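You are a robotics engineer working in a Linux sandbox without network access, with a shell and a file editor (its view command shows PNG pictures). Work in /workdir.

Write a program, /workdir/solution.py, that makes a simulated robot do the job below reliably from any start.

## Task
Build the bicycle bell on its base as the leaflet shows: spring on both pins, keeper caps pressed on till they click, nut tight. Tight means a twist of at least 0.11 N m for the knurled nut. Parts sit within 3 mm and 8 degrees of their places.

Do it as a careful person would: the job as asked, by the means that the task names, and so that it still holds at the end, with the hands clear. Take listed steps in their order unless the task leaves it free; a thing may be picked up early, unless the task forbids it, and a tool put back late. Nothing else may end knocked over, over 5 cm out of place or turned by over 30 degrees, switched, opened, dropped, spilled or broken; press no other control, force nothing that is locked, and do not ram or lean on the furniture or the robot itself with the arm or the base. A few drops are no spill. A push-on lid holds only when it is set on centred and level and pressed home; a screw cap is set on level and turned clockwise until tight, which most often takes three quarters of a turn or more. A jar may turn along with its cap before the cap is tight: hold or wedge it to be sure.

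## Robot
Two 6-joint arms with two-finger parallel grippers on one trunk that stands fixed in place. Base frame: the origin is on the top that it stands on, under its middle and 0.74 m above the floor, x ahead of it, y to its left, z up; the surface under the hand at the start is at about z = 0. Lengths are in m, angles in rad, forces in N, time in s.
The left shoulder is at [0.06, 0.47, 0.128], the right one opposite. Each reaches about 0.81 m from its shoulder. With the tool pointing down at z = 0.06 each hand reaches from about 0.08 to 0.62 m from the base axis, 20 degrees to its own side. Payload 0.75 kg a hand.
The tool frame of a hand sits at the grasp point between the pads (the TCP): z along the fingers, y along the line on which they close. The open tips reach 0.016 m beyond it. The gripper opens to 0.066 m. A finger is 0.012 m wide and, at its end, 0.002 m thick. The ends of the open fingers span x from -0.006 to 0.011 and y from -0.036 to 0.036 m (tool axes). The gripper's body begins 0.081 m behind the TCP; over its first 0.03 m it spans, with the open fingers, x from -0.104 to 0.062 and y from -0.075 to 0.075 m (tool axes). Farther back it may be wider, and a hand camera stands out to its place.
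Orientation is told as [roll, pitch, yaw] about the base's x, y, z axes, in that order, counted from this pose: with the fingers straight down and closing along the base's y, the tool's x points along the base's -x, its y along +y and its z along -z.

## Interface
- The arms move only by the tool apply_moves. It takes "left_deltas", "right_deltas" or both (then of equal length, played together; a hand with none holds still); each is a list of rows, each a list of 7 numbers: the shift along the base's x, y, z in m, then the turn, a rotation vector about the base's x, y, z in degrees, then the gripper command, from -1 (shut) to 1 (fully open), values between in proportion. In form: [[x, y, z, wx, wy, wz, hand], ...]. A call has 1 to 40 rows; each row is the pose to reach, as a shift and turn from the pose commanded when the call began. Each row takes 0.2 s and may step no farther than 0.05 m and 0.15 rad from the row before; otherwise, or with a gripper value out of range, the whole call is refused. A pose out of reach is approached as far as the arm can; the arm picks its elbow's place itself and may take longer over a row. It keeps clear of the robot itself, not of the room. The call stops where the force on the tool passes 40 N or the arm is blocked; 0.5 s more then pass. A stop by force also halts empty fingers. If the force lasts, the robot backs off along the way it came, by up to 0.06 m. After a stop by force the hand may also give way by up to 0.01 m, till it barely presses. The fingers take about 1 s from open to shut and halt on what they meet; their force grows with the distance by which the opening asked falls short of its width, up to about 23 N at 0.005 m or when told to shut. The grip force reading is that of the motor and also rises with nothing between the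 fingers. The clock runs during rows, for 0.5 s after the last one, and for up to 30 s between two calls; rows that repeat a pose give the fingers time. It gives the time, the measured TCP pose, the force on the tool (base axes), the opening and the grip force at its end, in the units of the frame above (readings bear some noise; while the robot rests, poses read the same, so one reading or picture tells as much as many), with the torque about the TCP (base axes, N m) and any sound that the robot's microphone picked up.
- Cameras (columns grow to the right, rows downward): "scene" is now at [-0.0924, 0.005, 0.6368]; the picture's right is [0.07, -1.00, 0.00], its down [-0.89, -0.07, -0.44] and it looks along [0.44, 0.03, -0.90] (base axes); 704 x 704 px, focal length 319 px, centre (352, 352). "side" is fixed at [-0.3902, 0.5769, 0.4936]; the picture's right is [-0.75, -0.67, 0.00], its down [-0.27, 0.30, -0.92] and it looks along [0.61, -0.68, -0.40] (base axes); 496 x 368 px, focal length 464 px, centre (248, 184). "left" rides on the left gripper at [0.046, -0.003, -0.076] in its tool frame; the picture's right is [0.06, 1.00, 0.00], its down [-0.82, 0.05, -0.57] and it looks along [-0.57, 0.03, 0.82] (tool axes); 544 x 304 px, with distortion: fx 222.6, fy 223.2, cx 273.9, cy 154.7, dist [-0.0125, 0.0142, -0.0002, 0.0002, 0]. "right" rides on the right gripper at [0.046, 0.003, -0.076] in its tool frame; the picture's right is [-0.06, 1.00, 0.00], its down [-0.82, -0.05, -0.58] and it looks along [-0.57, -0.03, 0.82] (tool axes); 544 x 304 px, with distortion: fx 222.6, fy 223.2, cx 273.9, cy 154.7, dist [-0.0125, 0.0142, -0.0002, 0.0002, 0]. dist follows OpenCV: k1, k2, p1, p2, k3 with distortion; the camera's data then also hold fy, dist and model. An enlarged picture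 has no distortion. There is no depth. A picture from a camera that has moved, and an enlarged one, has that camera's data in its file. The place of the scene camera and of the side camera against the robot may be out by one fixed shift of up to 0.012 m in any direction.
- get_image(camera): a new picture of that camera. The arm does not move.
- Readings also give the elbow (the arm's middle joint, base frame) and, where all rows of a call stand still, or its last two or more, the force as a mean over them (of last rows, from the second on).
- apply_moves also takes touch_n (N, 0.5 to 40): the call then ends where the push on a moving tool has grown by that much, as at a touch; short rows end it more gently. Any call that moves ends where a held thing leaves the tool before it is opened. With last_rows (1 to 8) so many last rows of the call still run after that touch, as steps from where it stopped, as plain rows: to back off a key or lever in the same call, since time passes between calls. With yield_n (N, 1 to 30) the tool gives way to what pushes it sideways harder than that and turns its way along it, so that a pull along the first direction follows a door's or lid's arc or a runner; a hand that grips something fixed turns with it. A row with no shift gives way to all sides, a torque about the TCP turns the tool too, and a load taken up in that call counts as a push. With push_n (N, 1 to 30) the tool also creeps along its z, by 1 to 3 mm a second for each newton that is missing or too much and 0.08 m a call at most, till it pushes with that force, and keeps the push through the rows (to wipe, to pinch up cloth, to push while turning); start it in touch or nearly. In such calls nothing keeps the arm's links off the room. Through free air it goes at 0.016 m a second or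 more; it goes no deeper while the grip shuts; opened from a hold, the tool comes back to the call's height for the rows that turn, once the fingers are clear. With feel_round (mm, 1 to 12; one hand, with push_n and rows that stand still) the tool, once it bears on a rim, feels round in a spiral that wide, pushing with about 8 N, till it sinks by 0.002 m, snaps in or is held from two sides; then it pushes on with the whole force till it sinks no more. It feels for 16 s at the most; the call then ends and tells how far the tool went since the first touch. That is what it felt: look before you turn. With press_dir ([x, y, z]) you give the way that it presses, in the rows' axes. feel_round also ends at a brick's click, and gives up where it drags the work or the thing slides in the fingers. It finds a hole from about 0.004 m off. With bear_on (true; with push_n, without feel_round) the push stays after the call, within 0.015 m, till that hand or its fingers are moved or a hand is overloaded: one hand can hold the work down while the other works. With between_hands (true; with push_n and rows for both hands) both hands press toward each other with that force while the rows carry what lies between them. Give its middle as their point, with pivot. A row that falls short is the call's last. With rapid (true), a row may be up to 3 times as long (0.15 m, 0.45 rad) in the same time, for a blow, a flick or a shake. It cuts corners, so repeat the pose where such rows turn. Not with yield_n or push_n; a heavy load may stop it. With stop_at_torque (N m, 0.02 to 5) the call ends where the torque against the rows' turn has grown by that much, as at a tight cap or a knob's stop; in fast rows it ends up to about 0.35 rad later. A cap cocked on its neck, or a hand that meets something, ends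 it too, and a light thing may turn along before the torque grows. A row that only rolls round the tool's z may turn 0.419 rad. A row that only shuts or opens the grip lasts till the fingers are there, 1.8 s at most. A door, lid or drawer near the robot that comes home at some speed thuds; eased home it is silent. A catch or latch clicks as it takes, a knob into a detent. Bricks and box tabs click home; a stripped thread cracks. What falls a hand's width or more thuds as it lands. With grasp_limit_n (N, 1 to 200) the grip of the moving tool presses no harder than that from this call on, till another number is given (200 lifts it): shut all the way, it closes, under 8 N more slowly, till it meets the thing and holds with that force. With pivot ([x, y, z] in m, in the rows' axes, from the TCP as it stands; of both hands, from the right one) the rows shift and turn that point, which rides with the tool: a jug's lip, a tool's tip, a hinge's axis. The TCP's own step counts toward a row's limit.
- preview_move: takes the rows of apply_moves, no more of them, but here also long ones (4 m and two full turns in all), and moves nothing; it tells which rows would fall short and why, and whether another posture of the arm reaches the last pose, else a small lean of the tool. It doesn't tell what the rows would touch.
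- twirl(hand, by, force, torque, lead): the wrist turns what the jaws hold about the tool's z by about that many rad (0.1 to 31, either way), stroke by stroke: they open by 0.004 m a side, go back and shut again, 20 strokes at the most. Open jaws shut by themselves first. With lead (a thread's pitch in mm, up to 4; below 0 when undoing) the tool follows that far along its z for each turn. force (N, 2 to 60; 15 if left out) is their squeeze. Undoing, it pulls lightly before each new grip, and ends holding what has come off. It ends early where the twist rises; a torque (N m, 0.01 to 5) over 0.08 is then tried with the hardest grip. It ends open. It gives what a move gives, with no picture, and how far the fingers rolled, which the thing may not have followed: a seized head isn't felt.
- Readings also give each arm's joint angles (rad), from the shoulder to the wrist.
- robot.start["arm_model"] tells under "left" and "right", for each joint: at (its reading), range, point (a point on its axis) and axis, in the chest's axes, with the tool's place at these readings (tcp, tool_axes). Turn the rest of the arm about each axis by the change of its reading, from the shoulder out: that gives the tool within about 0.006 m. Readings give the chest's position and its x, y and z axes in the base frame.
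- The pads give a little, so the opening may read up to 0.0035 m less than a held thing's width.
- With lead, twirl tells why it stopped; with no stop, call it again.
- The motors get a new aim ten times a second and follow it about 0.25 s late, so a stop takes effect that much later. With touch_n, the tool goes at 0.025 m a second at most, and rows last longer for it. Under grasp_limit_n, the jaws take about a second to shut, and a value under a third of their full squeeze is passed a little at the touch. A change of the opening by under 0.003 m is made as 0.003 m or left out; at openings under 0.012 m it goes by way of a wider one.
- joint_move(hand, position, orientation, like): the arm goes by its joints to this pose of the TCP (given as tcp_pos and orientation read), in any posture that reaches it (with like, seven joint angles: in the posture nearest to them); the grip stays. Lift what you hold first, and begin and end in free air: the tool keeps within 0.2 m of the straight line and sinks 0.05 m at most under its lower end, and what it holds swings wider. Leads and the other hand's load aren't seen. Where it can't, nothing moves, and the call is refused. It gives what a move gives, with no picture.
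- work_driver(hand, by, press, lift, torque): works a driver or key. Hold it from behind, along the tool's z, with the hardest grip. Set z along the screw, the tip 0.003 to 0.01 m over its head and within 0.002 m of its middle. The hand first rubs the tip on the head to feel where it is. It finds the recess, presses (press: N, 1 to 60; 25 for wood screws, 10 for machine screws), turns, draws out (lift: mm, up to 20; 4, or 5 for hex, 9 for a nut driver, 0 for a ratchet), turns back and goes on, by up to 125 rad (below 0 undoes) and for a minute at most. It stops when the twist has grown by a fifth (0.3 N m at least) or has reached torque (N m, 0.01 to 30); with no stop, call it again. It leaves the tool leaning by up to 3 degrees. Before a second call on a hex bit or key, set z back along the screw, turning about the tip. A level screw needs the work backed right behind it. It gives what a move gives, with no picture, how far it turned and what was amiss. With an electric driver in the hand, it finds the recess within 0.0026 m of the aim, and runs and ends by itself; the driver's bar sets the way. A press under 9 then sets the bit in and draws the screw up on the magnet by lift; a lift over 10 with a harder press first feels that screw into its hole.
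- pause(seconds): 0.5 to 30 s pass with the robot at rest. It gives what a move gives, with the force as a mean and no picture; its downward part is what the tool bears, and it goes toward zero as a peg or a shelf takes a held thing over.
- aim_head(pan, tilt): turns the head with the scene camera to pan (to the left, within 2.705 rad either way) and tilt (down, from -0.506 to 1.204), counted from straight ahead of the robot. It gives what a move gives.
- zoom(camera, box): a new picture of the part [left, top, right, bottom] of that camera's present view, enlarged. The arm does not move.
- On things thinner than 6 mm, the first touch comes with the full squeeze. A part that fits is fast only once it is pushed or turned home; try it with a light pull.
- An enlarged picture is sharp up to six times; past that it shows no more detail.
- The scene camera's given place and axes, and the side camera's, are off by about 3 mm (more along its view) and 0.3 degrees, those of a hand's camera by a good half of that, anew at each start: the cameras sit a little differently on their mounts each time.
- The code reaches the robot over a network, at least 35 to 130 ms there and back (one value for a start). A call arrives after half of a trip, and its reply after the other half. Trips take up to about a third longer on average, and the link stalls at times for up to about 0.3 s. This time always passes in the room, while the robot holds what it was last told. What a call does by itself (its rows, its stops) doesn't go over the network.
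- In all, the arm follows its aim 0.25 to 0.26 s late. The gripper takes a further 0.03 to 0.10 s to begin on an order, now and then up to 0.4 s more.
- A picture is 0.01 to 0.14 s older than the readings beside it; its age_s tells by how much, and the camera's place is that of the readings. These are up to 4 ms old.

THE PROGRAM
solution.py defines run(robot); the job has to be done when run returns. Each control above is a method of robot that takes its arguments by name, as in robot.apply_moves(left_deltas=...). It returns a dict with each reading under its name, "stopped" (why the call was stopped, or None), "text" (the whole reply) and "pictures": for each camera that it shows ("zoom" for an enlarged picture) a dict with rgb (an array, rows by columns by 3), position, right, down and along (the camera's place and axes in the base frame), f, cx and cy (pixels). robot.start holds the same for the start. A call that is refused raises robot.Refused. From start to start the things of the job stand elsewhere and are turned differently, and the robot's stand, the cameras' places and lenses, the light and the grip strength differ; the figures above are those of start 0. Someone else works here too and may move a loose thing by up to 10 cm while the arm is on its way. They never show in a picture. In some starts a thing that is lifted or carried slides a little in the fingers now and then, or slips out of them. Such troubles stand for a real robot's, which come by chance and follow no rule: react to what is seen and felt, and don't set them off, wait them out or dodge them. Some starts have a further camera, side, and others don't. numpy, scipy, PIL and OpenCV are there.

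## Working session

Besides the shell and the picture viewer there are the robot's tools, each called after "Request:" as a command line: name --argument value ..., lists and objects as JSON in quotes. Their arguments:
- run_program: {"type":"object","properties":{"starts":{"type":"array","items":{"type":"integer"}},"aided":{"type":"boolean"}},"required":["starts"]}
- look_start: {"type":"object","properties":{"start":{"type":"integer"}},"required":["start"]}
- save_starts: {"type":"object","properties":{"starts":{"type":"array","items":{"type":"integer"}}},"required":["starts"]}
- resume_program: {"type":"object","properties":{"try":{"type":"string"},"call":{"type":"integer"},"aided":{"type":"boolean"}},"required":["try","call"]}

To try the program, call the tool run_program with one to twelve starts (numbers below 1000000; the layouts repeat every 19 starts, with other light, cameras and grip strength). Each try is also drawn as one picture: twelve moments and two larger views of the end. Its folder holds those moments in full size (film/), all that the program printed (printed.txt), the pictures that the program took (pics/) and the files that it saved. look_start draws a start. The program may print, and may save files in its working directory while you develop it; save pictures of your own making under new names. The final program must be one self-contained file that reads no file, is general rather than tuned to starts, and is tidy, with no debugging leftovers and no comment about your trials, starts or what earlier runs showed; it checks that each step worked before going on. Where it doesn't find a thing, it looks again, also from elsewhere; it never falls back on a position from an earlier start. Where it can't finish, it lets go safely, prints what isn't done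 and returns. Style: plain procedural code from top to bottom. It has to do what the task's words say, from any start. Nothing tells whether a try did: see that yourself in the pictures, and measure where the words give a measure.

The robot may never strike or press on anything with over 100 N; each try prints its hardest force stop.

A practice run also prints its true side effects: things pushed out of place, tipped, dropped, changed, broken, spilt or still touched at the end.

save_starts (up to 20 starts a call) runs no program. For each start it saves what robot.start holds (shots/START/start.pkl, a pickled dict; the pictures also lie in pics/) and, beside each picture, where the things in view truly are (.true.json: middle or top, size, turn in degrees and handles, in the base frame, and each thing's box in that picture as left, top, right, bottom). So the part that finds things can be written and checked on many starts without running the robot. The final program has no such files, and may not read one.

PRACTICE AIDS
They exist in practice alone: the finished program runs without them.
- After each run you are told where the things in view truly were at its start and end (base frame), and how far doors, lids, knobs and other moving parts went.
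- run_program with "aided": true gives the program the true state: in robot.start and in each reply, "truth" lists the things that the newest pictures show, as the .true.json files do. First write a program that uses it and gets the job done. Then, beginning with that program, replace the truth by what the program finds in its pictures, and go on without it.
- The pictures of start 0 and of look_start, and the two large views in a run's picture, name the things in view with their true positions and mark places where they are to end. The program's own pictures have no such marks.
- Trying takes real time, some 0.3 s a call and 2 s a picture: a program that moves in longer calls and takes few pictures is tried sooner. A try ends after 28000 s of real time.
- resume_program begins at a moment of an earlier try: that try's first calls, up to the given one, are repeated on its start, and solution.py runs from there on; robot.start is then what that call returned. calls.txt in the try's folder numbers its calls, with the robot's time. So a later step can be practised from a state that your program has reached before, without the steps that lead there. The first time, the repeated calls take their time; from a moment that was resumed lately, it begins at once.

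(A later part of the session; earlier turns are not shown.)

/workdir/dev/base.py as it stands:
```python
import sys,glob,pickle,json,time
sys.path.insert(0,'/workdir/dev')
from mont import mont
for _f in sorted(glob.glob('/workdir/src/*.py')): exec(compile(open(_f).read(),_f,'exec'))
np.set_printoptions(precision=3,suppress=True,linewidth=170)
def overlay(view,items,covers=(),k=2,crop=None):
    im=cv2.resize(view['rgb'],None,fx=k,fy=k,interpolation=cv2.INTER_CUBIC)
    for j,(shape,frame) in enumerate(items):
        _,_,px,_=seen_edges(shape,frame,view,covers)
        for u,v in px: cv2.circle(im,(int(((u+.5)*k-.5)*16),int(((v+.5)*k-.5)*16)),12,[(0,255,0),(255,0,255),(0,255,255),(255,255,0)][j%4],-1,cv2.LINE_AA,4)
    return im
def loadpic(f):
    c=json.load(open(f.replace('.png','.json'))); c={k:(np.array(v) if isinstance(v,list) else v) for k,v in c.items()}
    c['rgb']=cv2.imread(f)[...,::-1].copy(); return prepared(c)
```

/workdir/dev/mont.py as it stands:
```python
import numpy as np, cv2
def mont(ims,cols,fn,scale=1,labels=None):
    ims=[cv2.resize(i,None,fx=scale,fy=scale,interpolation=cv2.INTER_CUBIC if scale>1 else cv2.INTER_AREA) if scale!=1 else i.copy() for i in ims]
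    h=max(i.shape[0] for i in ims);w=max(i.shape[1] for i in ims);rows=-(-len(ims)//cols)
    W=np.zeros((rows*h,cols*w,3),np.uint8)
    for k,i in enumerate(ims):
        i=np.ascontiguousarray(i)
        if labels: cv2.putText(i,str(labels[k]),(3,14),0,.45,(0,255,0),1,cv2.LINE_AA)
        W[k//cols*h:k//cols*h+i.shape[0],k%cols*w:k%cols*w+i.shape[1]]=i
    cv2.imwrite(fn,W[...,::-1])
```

View /workdir/pics/a.png

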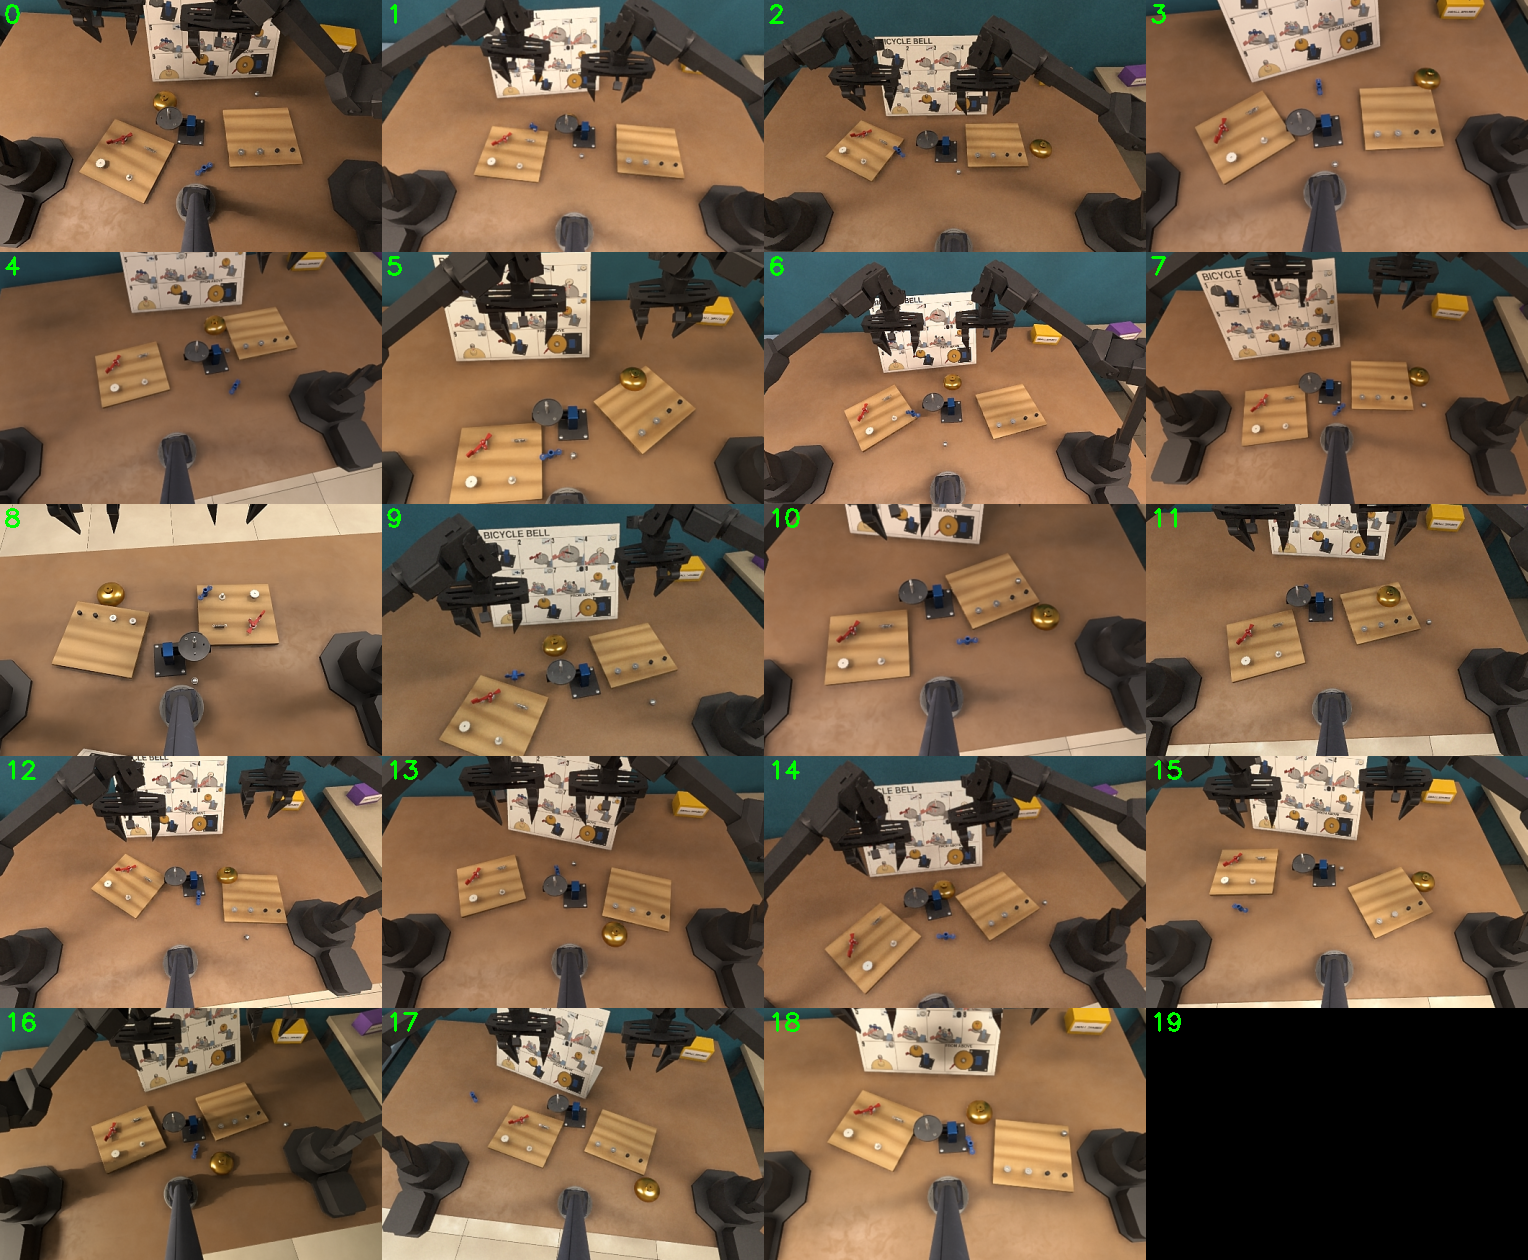

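```bash
cd /workdir; python - <<'E'
exec(open('/workdir/dev/base.py').read())
V=pickle.load(open('runs/004_start15/views.pkl','rb'))
print([(v['name'],v['k']) for v in V])
names=[]
for v in V:
    if v['name'] not in names: names.append(v['name'])
rows=[]
for n in names:
    L=[v for v in V if v['name']==n]; L=[L[i] for i in np.linspace(0,len(L)-1,4).astype(int)]
    rows.append(np.hstack([cv2.resize(v['pic']['rgb'],(381,215),interpolation=cv2.INTER_AREA) for v in L]))
print(names)
cv2.imwrite('pics/a.png',np.vstack(rows)[...,::-1])
E
```

```text
[('base', 2), ('base', 3.2), ('base', 2), ('base', 3.2), ('base', 2), ('base', 3.2), ('base', 2), ('base', 3.2), ('base', 2), ('base', 3.2), ('base', 2), ('base', 3.2), ('base', 2), ('base', 3.2), ('base', 2), ('base', 3.2), ('thumb lever', 2), ('thumb lever', 4), ('thumb lever', 2), ('thumb lever', 4), ('thumb lever', 2), ('thumb lever', 4), ('thumb lever', 2), ('thumb lever', 4), ('thumb lever', 2), ('thumb lever', 4), ('thumb lever', 2), ('thumb lever', 4), ('return spring', 2), ('return spring', 4), ('return spring', 2), ('return spring', 4), ('return spring', 2), ('return spring', 4), ('return spring', 2), ('return spring', 4), ('return spring', 2), ('return spring', 4), ('return spring', 2), ('return spring', 4), ('step gear', 2), ('step gear', 4), ('step gear', 2), ('step gear', 4), ('step gear', 2), ('step gear', 4), ('step gear', 2), ('step gear', 4), ('step gear', 2), ('step gear', 4), ('step gear', 2), ('step gear', 4), ('bell rotor', 2), ('bell rotor', 4), ('bell rotor', 2), ('bell rotor', 4), ('bell rotor', 2), ('bell rotor', 4), ('bell rotor', 2), ('bell rotor', 4), ('bell rotor', 2), ('bell rotor', 4), ('bell rotor', 2), ('bell rotor', 4), ('striker ring', 2), ('striker ring', 5), ('striker ring', 2), ('striker ring',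 5), ('striker ring', 2), ('striker ring', 5), ('keeper cap', 2), ('keeper cap', 5), ('keeper cap', 2), ('keeper cap', 5), ('keeper cap', 2), ('keeper cap', 5), ('knurled nut', 2), ('knurled nut', 5), ('knurled nut', 2), ('knurled nut', 5), ('bell dome', 2), ('bell dome', 3), ('bell dome', 2), ('bell dome', 3), ('bell dome', 2), ('bell dome', 3)]
['base', 'thumb lever', 'return spring', 'step gear', 'bell rotor', 'striker ring', 'keeper cap', 'knurled nut', 'bell dome']
```

View /workdir/pics/a.png

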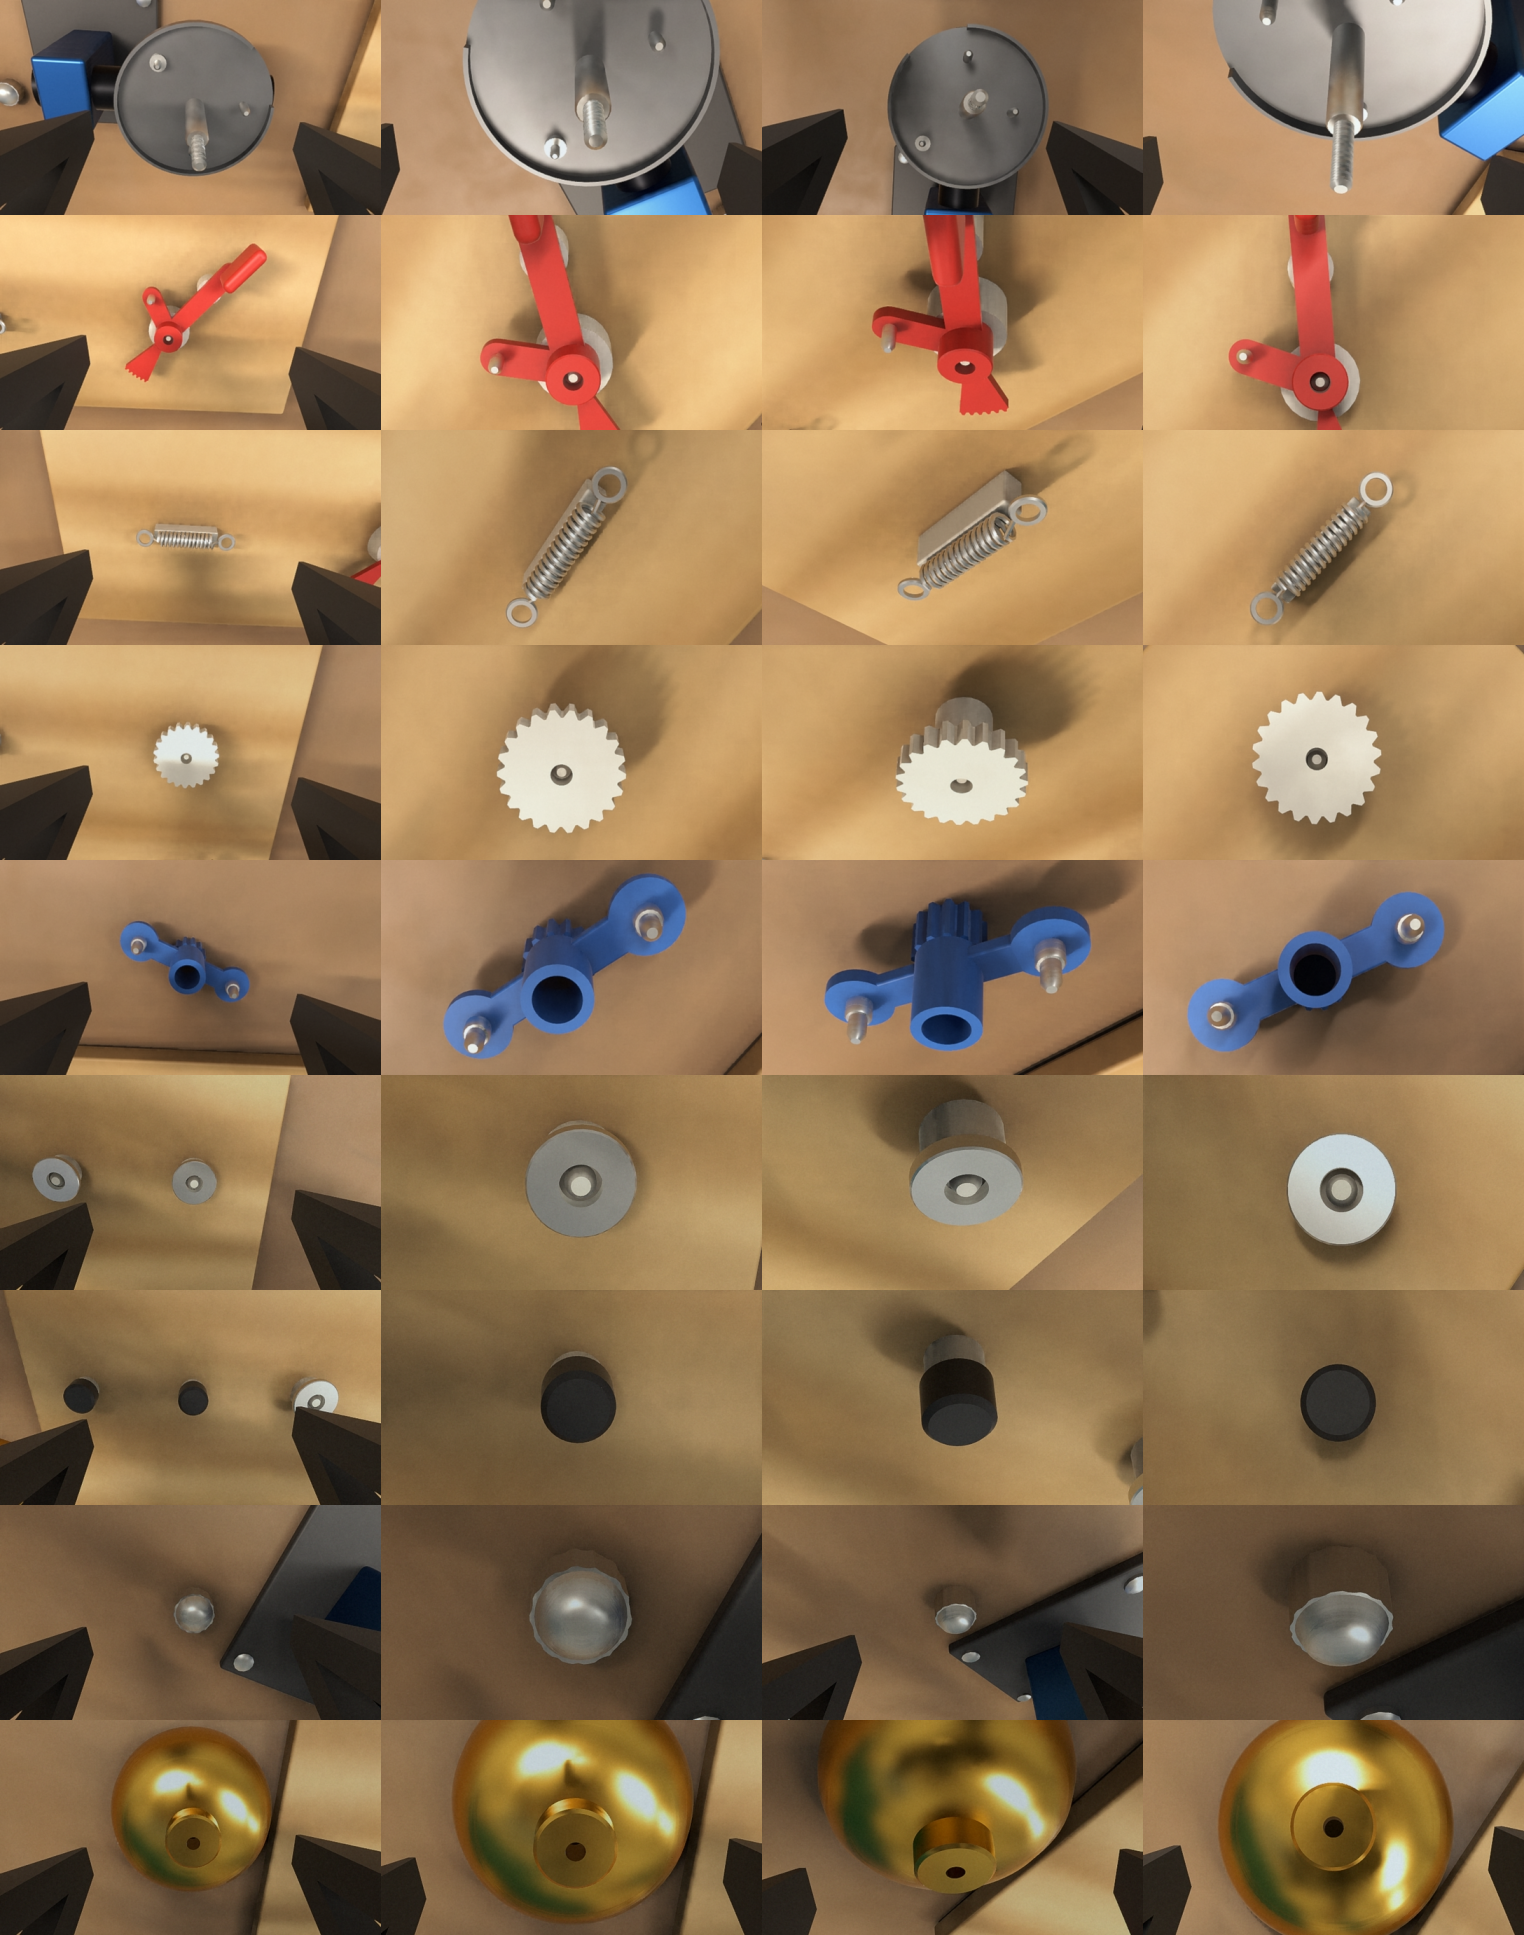

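```bash
cd /workdir; ls -la . src dev; wc -l src/*.py dev/*.py
```

```text
.:
total 40
drwxr-xr-x  8 agent agent 4096 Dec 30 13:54 .
drwxr-xr-x 22 root  root  4096 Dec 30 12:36 ..
drwxr-xr-x  3 agent agent 4096 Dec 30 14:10 dev
drwxr-xr-x  2 agent agent 4096 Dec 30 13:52 pics
drwxr-xr-x 19 agent agent 4096 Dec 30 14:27 runs
drwxr-xr-x 21 agent agent 4096 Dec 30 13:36 shots
-rw-r--r--  1 agent agent 1740 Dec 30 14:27 solution.py
drwxr-xr-x  2 agent agent 4096 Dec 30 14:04 src
drwxr-xr-x  3 agent agent 4096 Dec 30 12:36 start0

dev:
total 64
drwxr-xr-x 3 agent agent 4096 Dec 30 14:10 .
drwxr-xr-x 8 agent agent 4096 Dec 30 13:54 ..
drwxr-xr-x 2 agent agent 4096 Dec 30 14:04 __pycache__
-rw-r--r-- 1 agent agent 7446 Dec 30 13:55 b1.pkl
-rw-r--r-- 1 agent agent 9925 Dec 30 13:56 b2.pkl
-rw-r--r-- 1 agent agent  835 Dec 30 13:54 base.py
-rw-r--r-- 1 agent agent  792 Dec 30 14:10 jlog.py
-rw-r--r-- 1 agent agent 2971 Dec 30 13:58 mo.py
-rw-r--r-- 1 agent agent  603 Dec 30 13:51 mont.py
-rw-r--r-- 1 agent agent 7527 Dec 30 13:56 pm.py
-rw-r--r-- 1 agent agent  361 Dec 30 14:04 rec.py
-rw-r--r-- 1 agent agent  616 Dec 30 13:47 tri.py

src:
total 52
drwxr-xr-x 2 agent agent 4096 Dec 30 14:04 .
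drwxr-xr-x 8 agent agent 4096 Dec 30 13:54 ..
-rw-r--r-- 1 agent agent  138 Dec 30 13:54 00_head.py
-rw-r--r-- 1 agent agent 9401 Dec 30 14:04 10_geom.py
-rw-r--r-- 1 agent agent 5303 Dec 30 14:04 20_shapes.py
-rw-r--r-- 1 agent agent 8733 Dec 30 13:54 30_fit.py
-rw-r--r-- 1 agent agent 6369 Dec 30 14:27 40_arm.py
    9 src/00_head.py
  225 src/10_geom.py
  140 src/20_shapes.py
  166 src/30_fit.py
  130 src/40_arm.py
   14 dev/base.py
   14 dev/jlog.py
   57 dev/mo.py
   10 dev/mont.py
  109 dev/pm.py
    9 dev/rec.py
   11 dev/tri.py
  894 total
```

```bash
cd /workdir; cat src/00_head.py src/10_geom.py src/20_shapes.py
```

```text
import math

import cv2
import numpy as np
from scipy.spatial import ConvexHull
from scipy.spatial.transform import Rotation

MM = 0.001

# ---------------------------------------------------------------- poses

def turn(vector):
    """Rotation matrix of a rotation vector."""
    return cv2.Rodrigues(np.asarray(vector, float))[0]


def turn_of(matrix):
    """Rotation vector of a rotation matrix."""
    return Rotation.from_matrix(matrix[:3, :3]).as_rotvec()


def pose(position=(0, 0, 0), rotation=None):
    result = np.eye(4)
    result[:3, 3] = position
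    if rotation is not None:
        result[:3, :3] = rotation
    return result


def spun(x=0.0, y=0.0, z=0.0):
    """Pose that only turns, by a rotation vector in degrees."""
    return pose(rotation=turn(np.radians([x, y, z])))


def inverse(frame):
    return pose(-frame[:3, :3].T @ frame[:3, 3], frame[:3, :3].T)


def carry(frame, points):
    return np.asarray(points) @ frame[:3, :3].T + frame[:3, 3]


def shifted(frame, shift):
    return pose(frame[:3, 3] + shift, frame[:3, :3])


def nudged(frame, step):
    """The frame shifted and turned about its own origin, in the outer axes."""
    return pose(frame[:3, 3] + step[:3], turn(step[3:]) @ frame[:3, :3])


def gap(start, end):
    """The step with which nudged() takes start to end."""
    return np.r_[end[:3, 3] - start[:3, 3], turn_of(end[:3, :3] @ start[:3, :3].T)]


def norm(vector):
    return float(np.linalg.norm(vector))


def unit(vectors):
    return vectors / (np.linalg.norm(vectors, axis=-1, keepdims=True) + 1e-12)


def lean_of(frame):
    """Angle in degrees between the frame's z and straight up."""
    return math.degrees(math.acos(np.clip(frame[2, 2], -1, 1)))


def yaw_of(frame):
    return math.degrees(math.atan2(frame[1, 0] - frame[0, 1], frame[0, 0] + frame[1, 1]))


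def wrapped(angle, period=360.0):
    return (angle + period / 2) % period - period / 2


# ---------------------------------------------------------------- shapes
# A shape holds points on its sharp edges (with tangents), cones and smooth hulls whose
# outlines depend on the view, and convex solids for hiding and collision. Sizes are given in mm.

def new_shape(step=0.6):
    return dict(step=step, points=[], tangents=[], probes=[], cones=[], hulls=[], solids=[])


def add_edge(shape, points, tangents, probes):
    shape["points"].append(points * MM)
    shape["tangents"].append(unit(tangents))
    shape["probes"].append(probes * MM)


def add_solid(shape, corners):
    corners = np.asarray(corners, float) * MM
    planes = np.unique(ConvexHull(corners).equations.round(7), axis=0)
    middle = corners.mean(0)
    shape["solids"].append(dict(planes=planes, corners=corners, middle=middle,
                                radius=np.linalg.norm(corners - middle, axis=1).max()))


def round_points(x, y, radius, z, count, start=0.0, end=360.0):
    angles = np.radians(start + (end - start) * (np.arange(count) + 0.5) / count)
    return np.c_[x + radius * np.cos(angles), y + radius * np.sin(angles), np.full(count, z)]


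def add_circle(shape, x, y, radius, z, side=0, start=0.0, end=360.0):
    """A round edge; side is +1 for an upper edge, -1 for a lower one and 0 for a bore's mouth."""
    count = max(12, int(math.radians(end - start) * round(radius) / shape["step"]))
    points = round_points(x, y, radius, z, count, start, end)
    outward = unit(points - [x, y, z])
    probes = points + 0.2 * (outward - [0, 0, side]) if side else points + [0, 0, 1e3]
    add_edge(shape, points, np.cross([0, 0, 1], outward), probes)


def add_line(shape, start, end, probe=(0, 0, 1e3)):
    start, end = np.asarray(start, float), np.asarray(end, float)
    count = max(1, int(round(norm(end - start)) / shape["step"]))
    points = start + (end - start) * ((np.arange(count) + 0.5) / count)[:, None]
    add_edge(shape, points, np.tile(end - start, (count, 1)), points + probe)


def add_lathe(shape, x, y, profile):
    """A turned body; the profile lists (radius, height) from the bottom up."""
    for index, (radius, z) in enumerate(profile):
        rises = index + 1 < len(profile) and profile[index + 1][1] > z
        add_circle(shape, x, y, radius, z, -1 if rises else 1)
        if rises:
            upper, top = profile[index + 1]
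            shape["cones"].append((np.eye(3), *np.array([x, y, radius, z, upper, top]) * MM))
            add_solid(shape, np.r_[round_points(x, y, radius, z, 16), round_points(x, y, upper, top, 16)])


def add_tube(shape, radius, start, end, z):
    """A cylinder that lies along x."""
    axes = np.array([[0, 1, 0], [0, 0, 1], [1, 0, 0]], float)
    shape["cones"].append((axes, *np.array([0, z, radius, start, radius, end]) * MM))
    add_solid(shape, np.r_[round_points(0, z, radius, start, 12), round_points(0, z, radius, end, 12)] @ axes)


def add_prism(shape, outline, bottom, top, solid=True, posts=True):
    """An upright prism over a counter-clockwise outline."""
    outline = np.asarray(outline, float)
    for here, there in zip(outline, np.roll(outline, -1, 0)):
        outward = 0.2 * unit(np.array([there[1] - here[1], here[0] - there[0]]))
        add_line(shape, [*here, top], [*there, top], [*outward, -0.2])
        add_line(shape, [*here, bottom], [*there, bottom], [*outward, 0.2])
        if posts:
            add_line(shape, [*here, bottom], [*here, top], [*outward, 0])
    if solid:
        add_solid(shape, [[*corner, z] for corner in outline for z in (bottom, top)])


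def add_smooth(shape, profile):
    """A smooth convex turned body, of which only the outline shows."""
    shape["hulls"].append(np.concatenate([round_points(0, 0, r, z, 120) for r, z in profile]) * MM)
    add_solid(shape, np.concatenate([round_points(0, 0, r - 0.2, z, 16) for r, z in profile[::2]]))


def bar(angle, near, far, half, half_far=None):
    """Outline of a bar that points away from the origin at an angle in degrees."""
    half_far = half if half_far is None else half_far
    corners = np.array([[near, -half], [far, -half_far], [far, half_far], [near, half]])
    return corners @ spun(z=angle)[:2, :2].T


def box(left, right, front, back):
    return [[left, front], [right, front], [right, back], [left, back]]


def teeth(count, root, tip, phase, foot=0.33, crest=0.12):
    offsets = np.array([-foot, -crest, crest, foot])
    angles = ((np.arange(count)[:, None] + offsets) * 2 * np.pi / count).ravel() + math.radians(phase)
    return np.tile([root, tip, tip, root], count)[:, None] * np.c_[np.cos(angles), np.sin(angles)]


def depth_in(solid, points):
    """How deep each point lies in the solid; negative outside."""
    return -(points @ solid["planes"][:, :3].T + solid["planes"][:, 3]).max(1)


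def finish(shape):
    """Joins the edge lists and drops the edges that a neighbouring solid makes flush."""
    points, tangents, probes = (np.concatenate(shape[key]) for key in ("points", "tangents", "probes"))
    keep = np.ones(len(points), bool)
    for solid in shape["solids"]:
        keep &= depth_in(solid, probes) < 0
    shape.update(points=points[keep], tangents=tangents[keep], probes=None)
    return shape


def hidden(shape, frame, eye, points, slack=0.0):
    """Which of the points the shape at this frame hides from the eye."""
    local = inverse(frame)
    eye, points = carry(local, eye), carry(local, points)
    rays = unit(eye - points)
    points = points + 0.3 * MM * rays
    result = np.zeros(len(points), bool)
    for solid in shape["solids"]:
        apart = np.linalg.norm(np.cross(solid["middle"] - points, rays), axis=1)
        near = np.flatnonzero((apart < solid["radius"] + slack) & ~result)
        if len(near):
            normals = solid["planes"][:, :3].T
            outside = points[near] @ normals + solid["planes"][:, 3] + 0.04 * MM - slack
            rates = rays[near] @ normals
            reach = -outside / np.where(np.abs(rates) < 1e-9, 1e-9, rates)
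            enters = np.where(rates < -1e-9, reach, 0).max(1).clip(0)
            leaves = np.where(rates >= -1e-9, reach, np.inf).min(1)
            result[near] = enters < leaves
    return result


def outlines(shape, eye):
    """Points and tangents of all edges and outlines for an eye in the shape's own frame."""
    points, tangents = [shape["points"]], [shape["tangents"]]
    for axes, x, y, r0, z0, r1, z1 in shape["cones"]:
        ex, ey, ez = axes @ eye
        cosine = (r0 + (r1 - r0) * (ez - z0) / (z1 - z0)) / max(math.hypot(ex - x, ey - y), 1e-9)
        if abs(cosine) < 0.98:
            count = max(1, int(round((z1 - z0) / MM) / shape["step"]))
            for sign in (-1, 1):
                angle = math.atan2(ey - y, ex - x) + sign * math.acos(cosine)
                c, s = math.cos(angle), math.sin(angle)
                low, high = np.array([[x + r0 * c, y + r0 * s, z0], [x + r1 * c, y + r1 * s, z1]]) @ axes
                points.append(low + (high - low) * ((np.arange(count) + 0.5) / count)[:, None])
                tangents.append(np.tile(unit(high - low), (count, 1)))
    for cloud in shape["hulls"]:
        along = unit(cloud.mean(0) - eye)
        first = unit(np.cross(along, [0.31, 0.95, 0.02]))
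        angles = np.linspace(0, 2 * np.pi, 120, endpoint=False)[:, None]
        ways = np.cos(angles) * first + np.sin(angles) * np.cross(along, first)
        flat = (cloud - eye) / ((cloud - eye) @ along)[:, None]
        points.append(cloud[(flat @ ways.T).argmax(0)])
        tangents.append(np.cross(along, ways))
    return np.concatenate(points), np.concatenate(tangents)

# The bell's frame: origin in the middle of the dish's floor, x toward the stand's blue block.
DISH_HEIGHT = 78 * MM
LEVER_PIN, GEAR_PIN, SPRING_PIN = (-23.0, -2.0), (0.0, 20.5), (17.0, -20.0)


def add_pin(shape, x, y, radius, bottom, top):
    add_lathe(shape, x, y, [(radius, bottom), (radius, top - 1.5), (radius / 2, top)])


def add_dish(shape):
    add_lathe(shape, 0, 0, [(37, -3), (37, 0)])
    start, end = 230.0, 545.0
    for radius, z in ((37, 4), (35.5, 4), (35.5, 0)):
        add_circle(shape, 0, 0, radius, z, 0, start, end)
    angles = np.linspace(start, end, 19)
    for first, second in zip(angles, angles[1:]):
        feet = [bar(angle, 0, radius, 0)[1] for angle in (first, second) for radius in (35.95, 37.3)]
        add_solid(shape, [[*foot, z] for foot in feet for z in (-0.5, 4)])
    for angle in (start, end):
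        inner, outer = bar(angle, 35.5, 37, 0)[:2]
        add_line(shape, [*inner, 4], [*outer, 4])
        add_line(shape, [*outer, 0], [*outer, 4])
    add_lathe(shape, 0, 0, [(4.5, 0), (4.5, 32.3), (4.0, 33)])
    add_lathe(shape, 0, 0, [(2.5, 33), (2.5, 50.7), (1.5, 51.9)])
    add_pin(shape, *LEVER_PIN, 2.0, 0, 9.2)
    add_pin(shape, *GEAR_PIN, 2.0, 0, 9.2)
    add_lathe(shape, *SPRING_PIN, [(3.6, 0), (3.6, 2.6)])
    add_pin(shape, *SPRING_PIN, 1.5, 2.6, 8.5)


def dish_shape():
    shape = new_shape(0.9)
    add_dish(shape)
    return finish(shape)


def stand_shape():
    shape = new_shape(1.5)
    add_dish(shape)
    add_tube(shape, 11, -42, 80, -16)
    add_prism(shape, box(51, 73, -17, 17), -72, -1)
    add_prism(shape, box(23, 101, -44, 44), -78, -72)
    for x, y in box(30, 94, -37, 37):
        add_lathe(shape, x, y, [(4.3, -72), (4.3, -71.5)])
    return finish(shape)


def lever_shape():
    shape = new_shape(0.6)
    add_lathe(shape, 0, 0, [(6, 0), (6, 8.5)])
    add_circle(shape, 0, 0, 2.2, 8.5)
    for angle, length in ((228.0, 35.2), (295.1, 17.0)):
        outline = bar(angle, 0, length, 3.85)
        add_prism(shape, outline, 0, 2.5, posts=False)
        add_lathe(shape, *outline[1:3].mean(0), [(3.85, 0), (3.85, 2.5)])
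    add_pin(shape, *bar(295.1, 0, 17.0, 0)[1], 1.5, 2.5, 8.5)
    add_prism(shape, bar(54.1, 3, 26.8, 0.8, 6.7), 0, 2.5, posts=False)
    add_prism(shape, bar(228.0, 31.7, 48.6, 2.4), 1.0, 16)
    return finish(shape)


def spring_shape():
    shape = new_shape(0.4)
    for x in (-16.6, 16.6):
        add_circle(shape, x, 0, 3.3, 0.4)
        add_circle(shape, x, 0, 2.25, 0.4)
        add_solid(shape, np.r_[round_points(x, 0, 3.3, -0.4, 12), round_points(x, 0, 3.3, 0.4, 12)])
    add_tube(shape, 2.8, -11, 11, 0)
    return finish(shape)


def gear_shape():
    shape = new_shape(0.5)
    add_prism(shape, teeth(22, 11.3, 13.0, 0, 0.4, 0.13), 4.0, 8.5, solid=False, posts=False)
    add_circle(shape, 0, 0, 2.2, 8.5)
    add_solid(shape, np.r_[round_points(0, 0, 12, 4.3, 22), round_points(0, 0, 12, 8.5, 22)])
    add_solid(shape, np.r_[round_points(0, 0, 5, 0, 12), round_points(0, 0, 5, 4.3, 12)])
    return finish(shape)


def rotor_shape():
    shape = new_shape(0.6)
    add_solid(shape, np.r_[round_points(0, 0, 7.3, 0, 12), round_points(0, 0, 7.3, 9, 12)])
    add_lathe(shape, 0, 0, [(7, 9), (7, 26)])
    add_circle(shape, 0, 0, 4.8, 26)
    add_prism(shape, bar(0, -21, 21, 4), 10.5, 13.5, posts=False)
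    for x in (-21, 21):
        add_lathe(shape, x, 0, [(7.5, 10.5), (7.5, 13.5)])
        add_lathe(shape, x, 0, [(2.7, 13.5), (2.7, 17.5)])
        add_pin(shape, x, 0, 2.0, 17.5, 23)
    return finish(shape)


def ring_shape():
    shape = new_shape(0.5)
    add_lathe(shape, 0, 0, [(9, 0.3), (9, 2.7), (8.7, 3)])
    add_circle(shape, 0, 0, 3.5, 3)
    return finish(shape)


def cap_shape():
    shape = new_shape(0.4)
    add_lathe(shape, 0, 0, [(6, 0), (6, 7), (5, 8)])
    return finish(shape)


def dome_shape():
    shape = new_shape(0.8)
    add_smooth(shape, [(40, 0)] + [(40 * math.cos(a), 3 + 23 * math.sin(a))
                                   for a in np.radians([0, 10, 20, 30, 40, 50, 60, 73])])
    add_lathe(shape, 0, 0, [(12, 25), (12, 34), (11, 35)])
    add_circle(shape, 0, 0, 2.8, 35)
    return finish(shape)


def nut_shape():
    shape = new_shape(0.5)
    add_lathe(shape, 0, 0, [(8, 0), (8, 9)])
    add_smooth(shape, [(7.4 * math.cos(a), 9 + 4.8 * math.sin(a)) for a in np.radians([0, 15, 30, 45, 60, 75, 88])])
    return finish(shape)


def finger_corners(opening, side, back):
    """The corners of a finger's cross-section so many mm behind its tip, in the grip frame."""
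    inner, outer = opening / MM / 2 + 0.1 * back, opening / MM / 2 + 1.75 + 0.42 * back
    near, far = 4.92 + 0.21 * back, -4.92 - 0.37 * back
    return np.array([[x, side * y, -back] for x, y in ((near, inner), (near, outer), (far, outer), (far, inner))])


def fingers_shape(opening):
    """Both fingers in the grip frame: the tool's axes, with the origin midway between the tips."""
    shape = new_shape(0.7)
    for side in (-1, 1):
        tip, middle = finger_corners(opening, side, 0), finger_corners(opening, side, 26)
        for index in range(4):
            add_line(shape, tip[index], tip[index - 1])
            add_line(shape, tip[index], middle[index])
        add_solid(shape, np.r_[tip, finger_corners(opening, side, 70)])
    return finish(shape)
```

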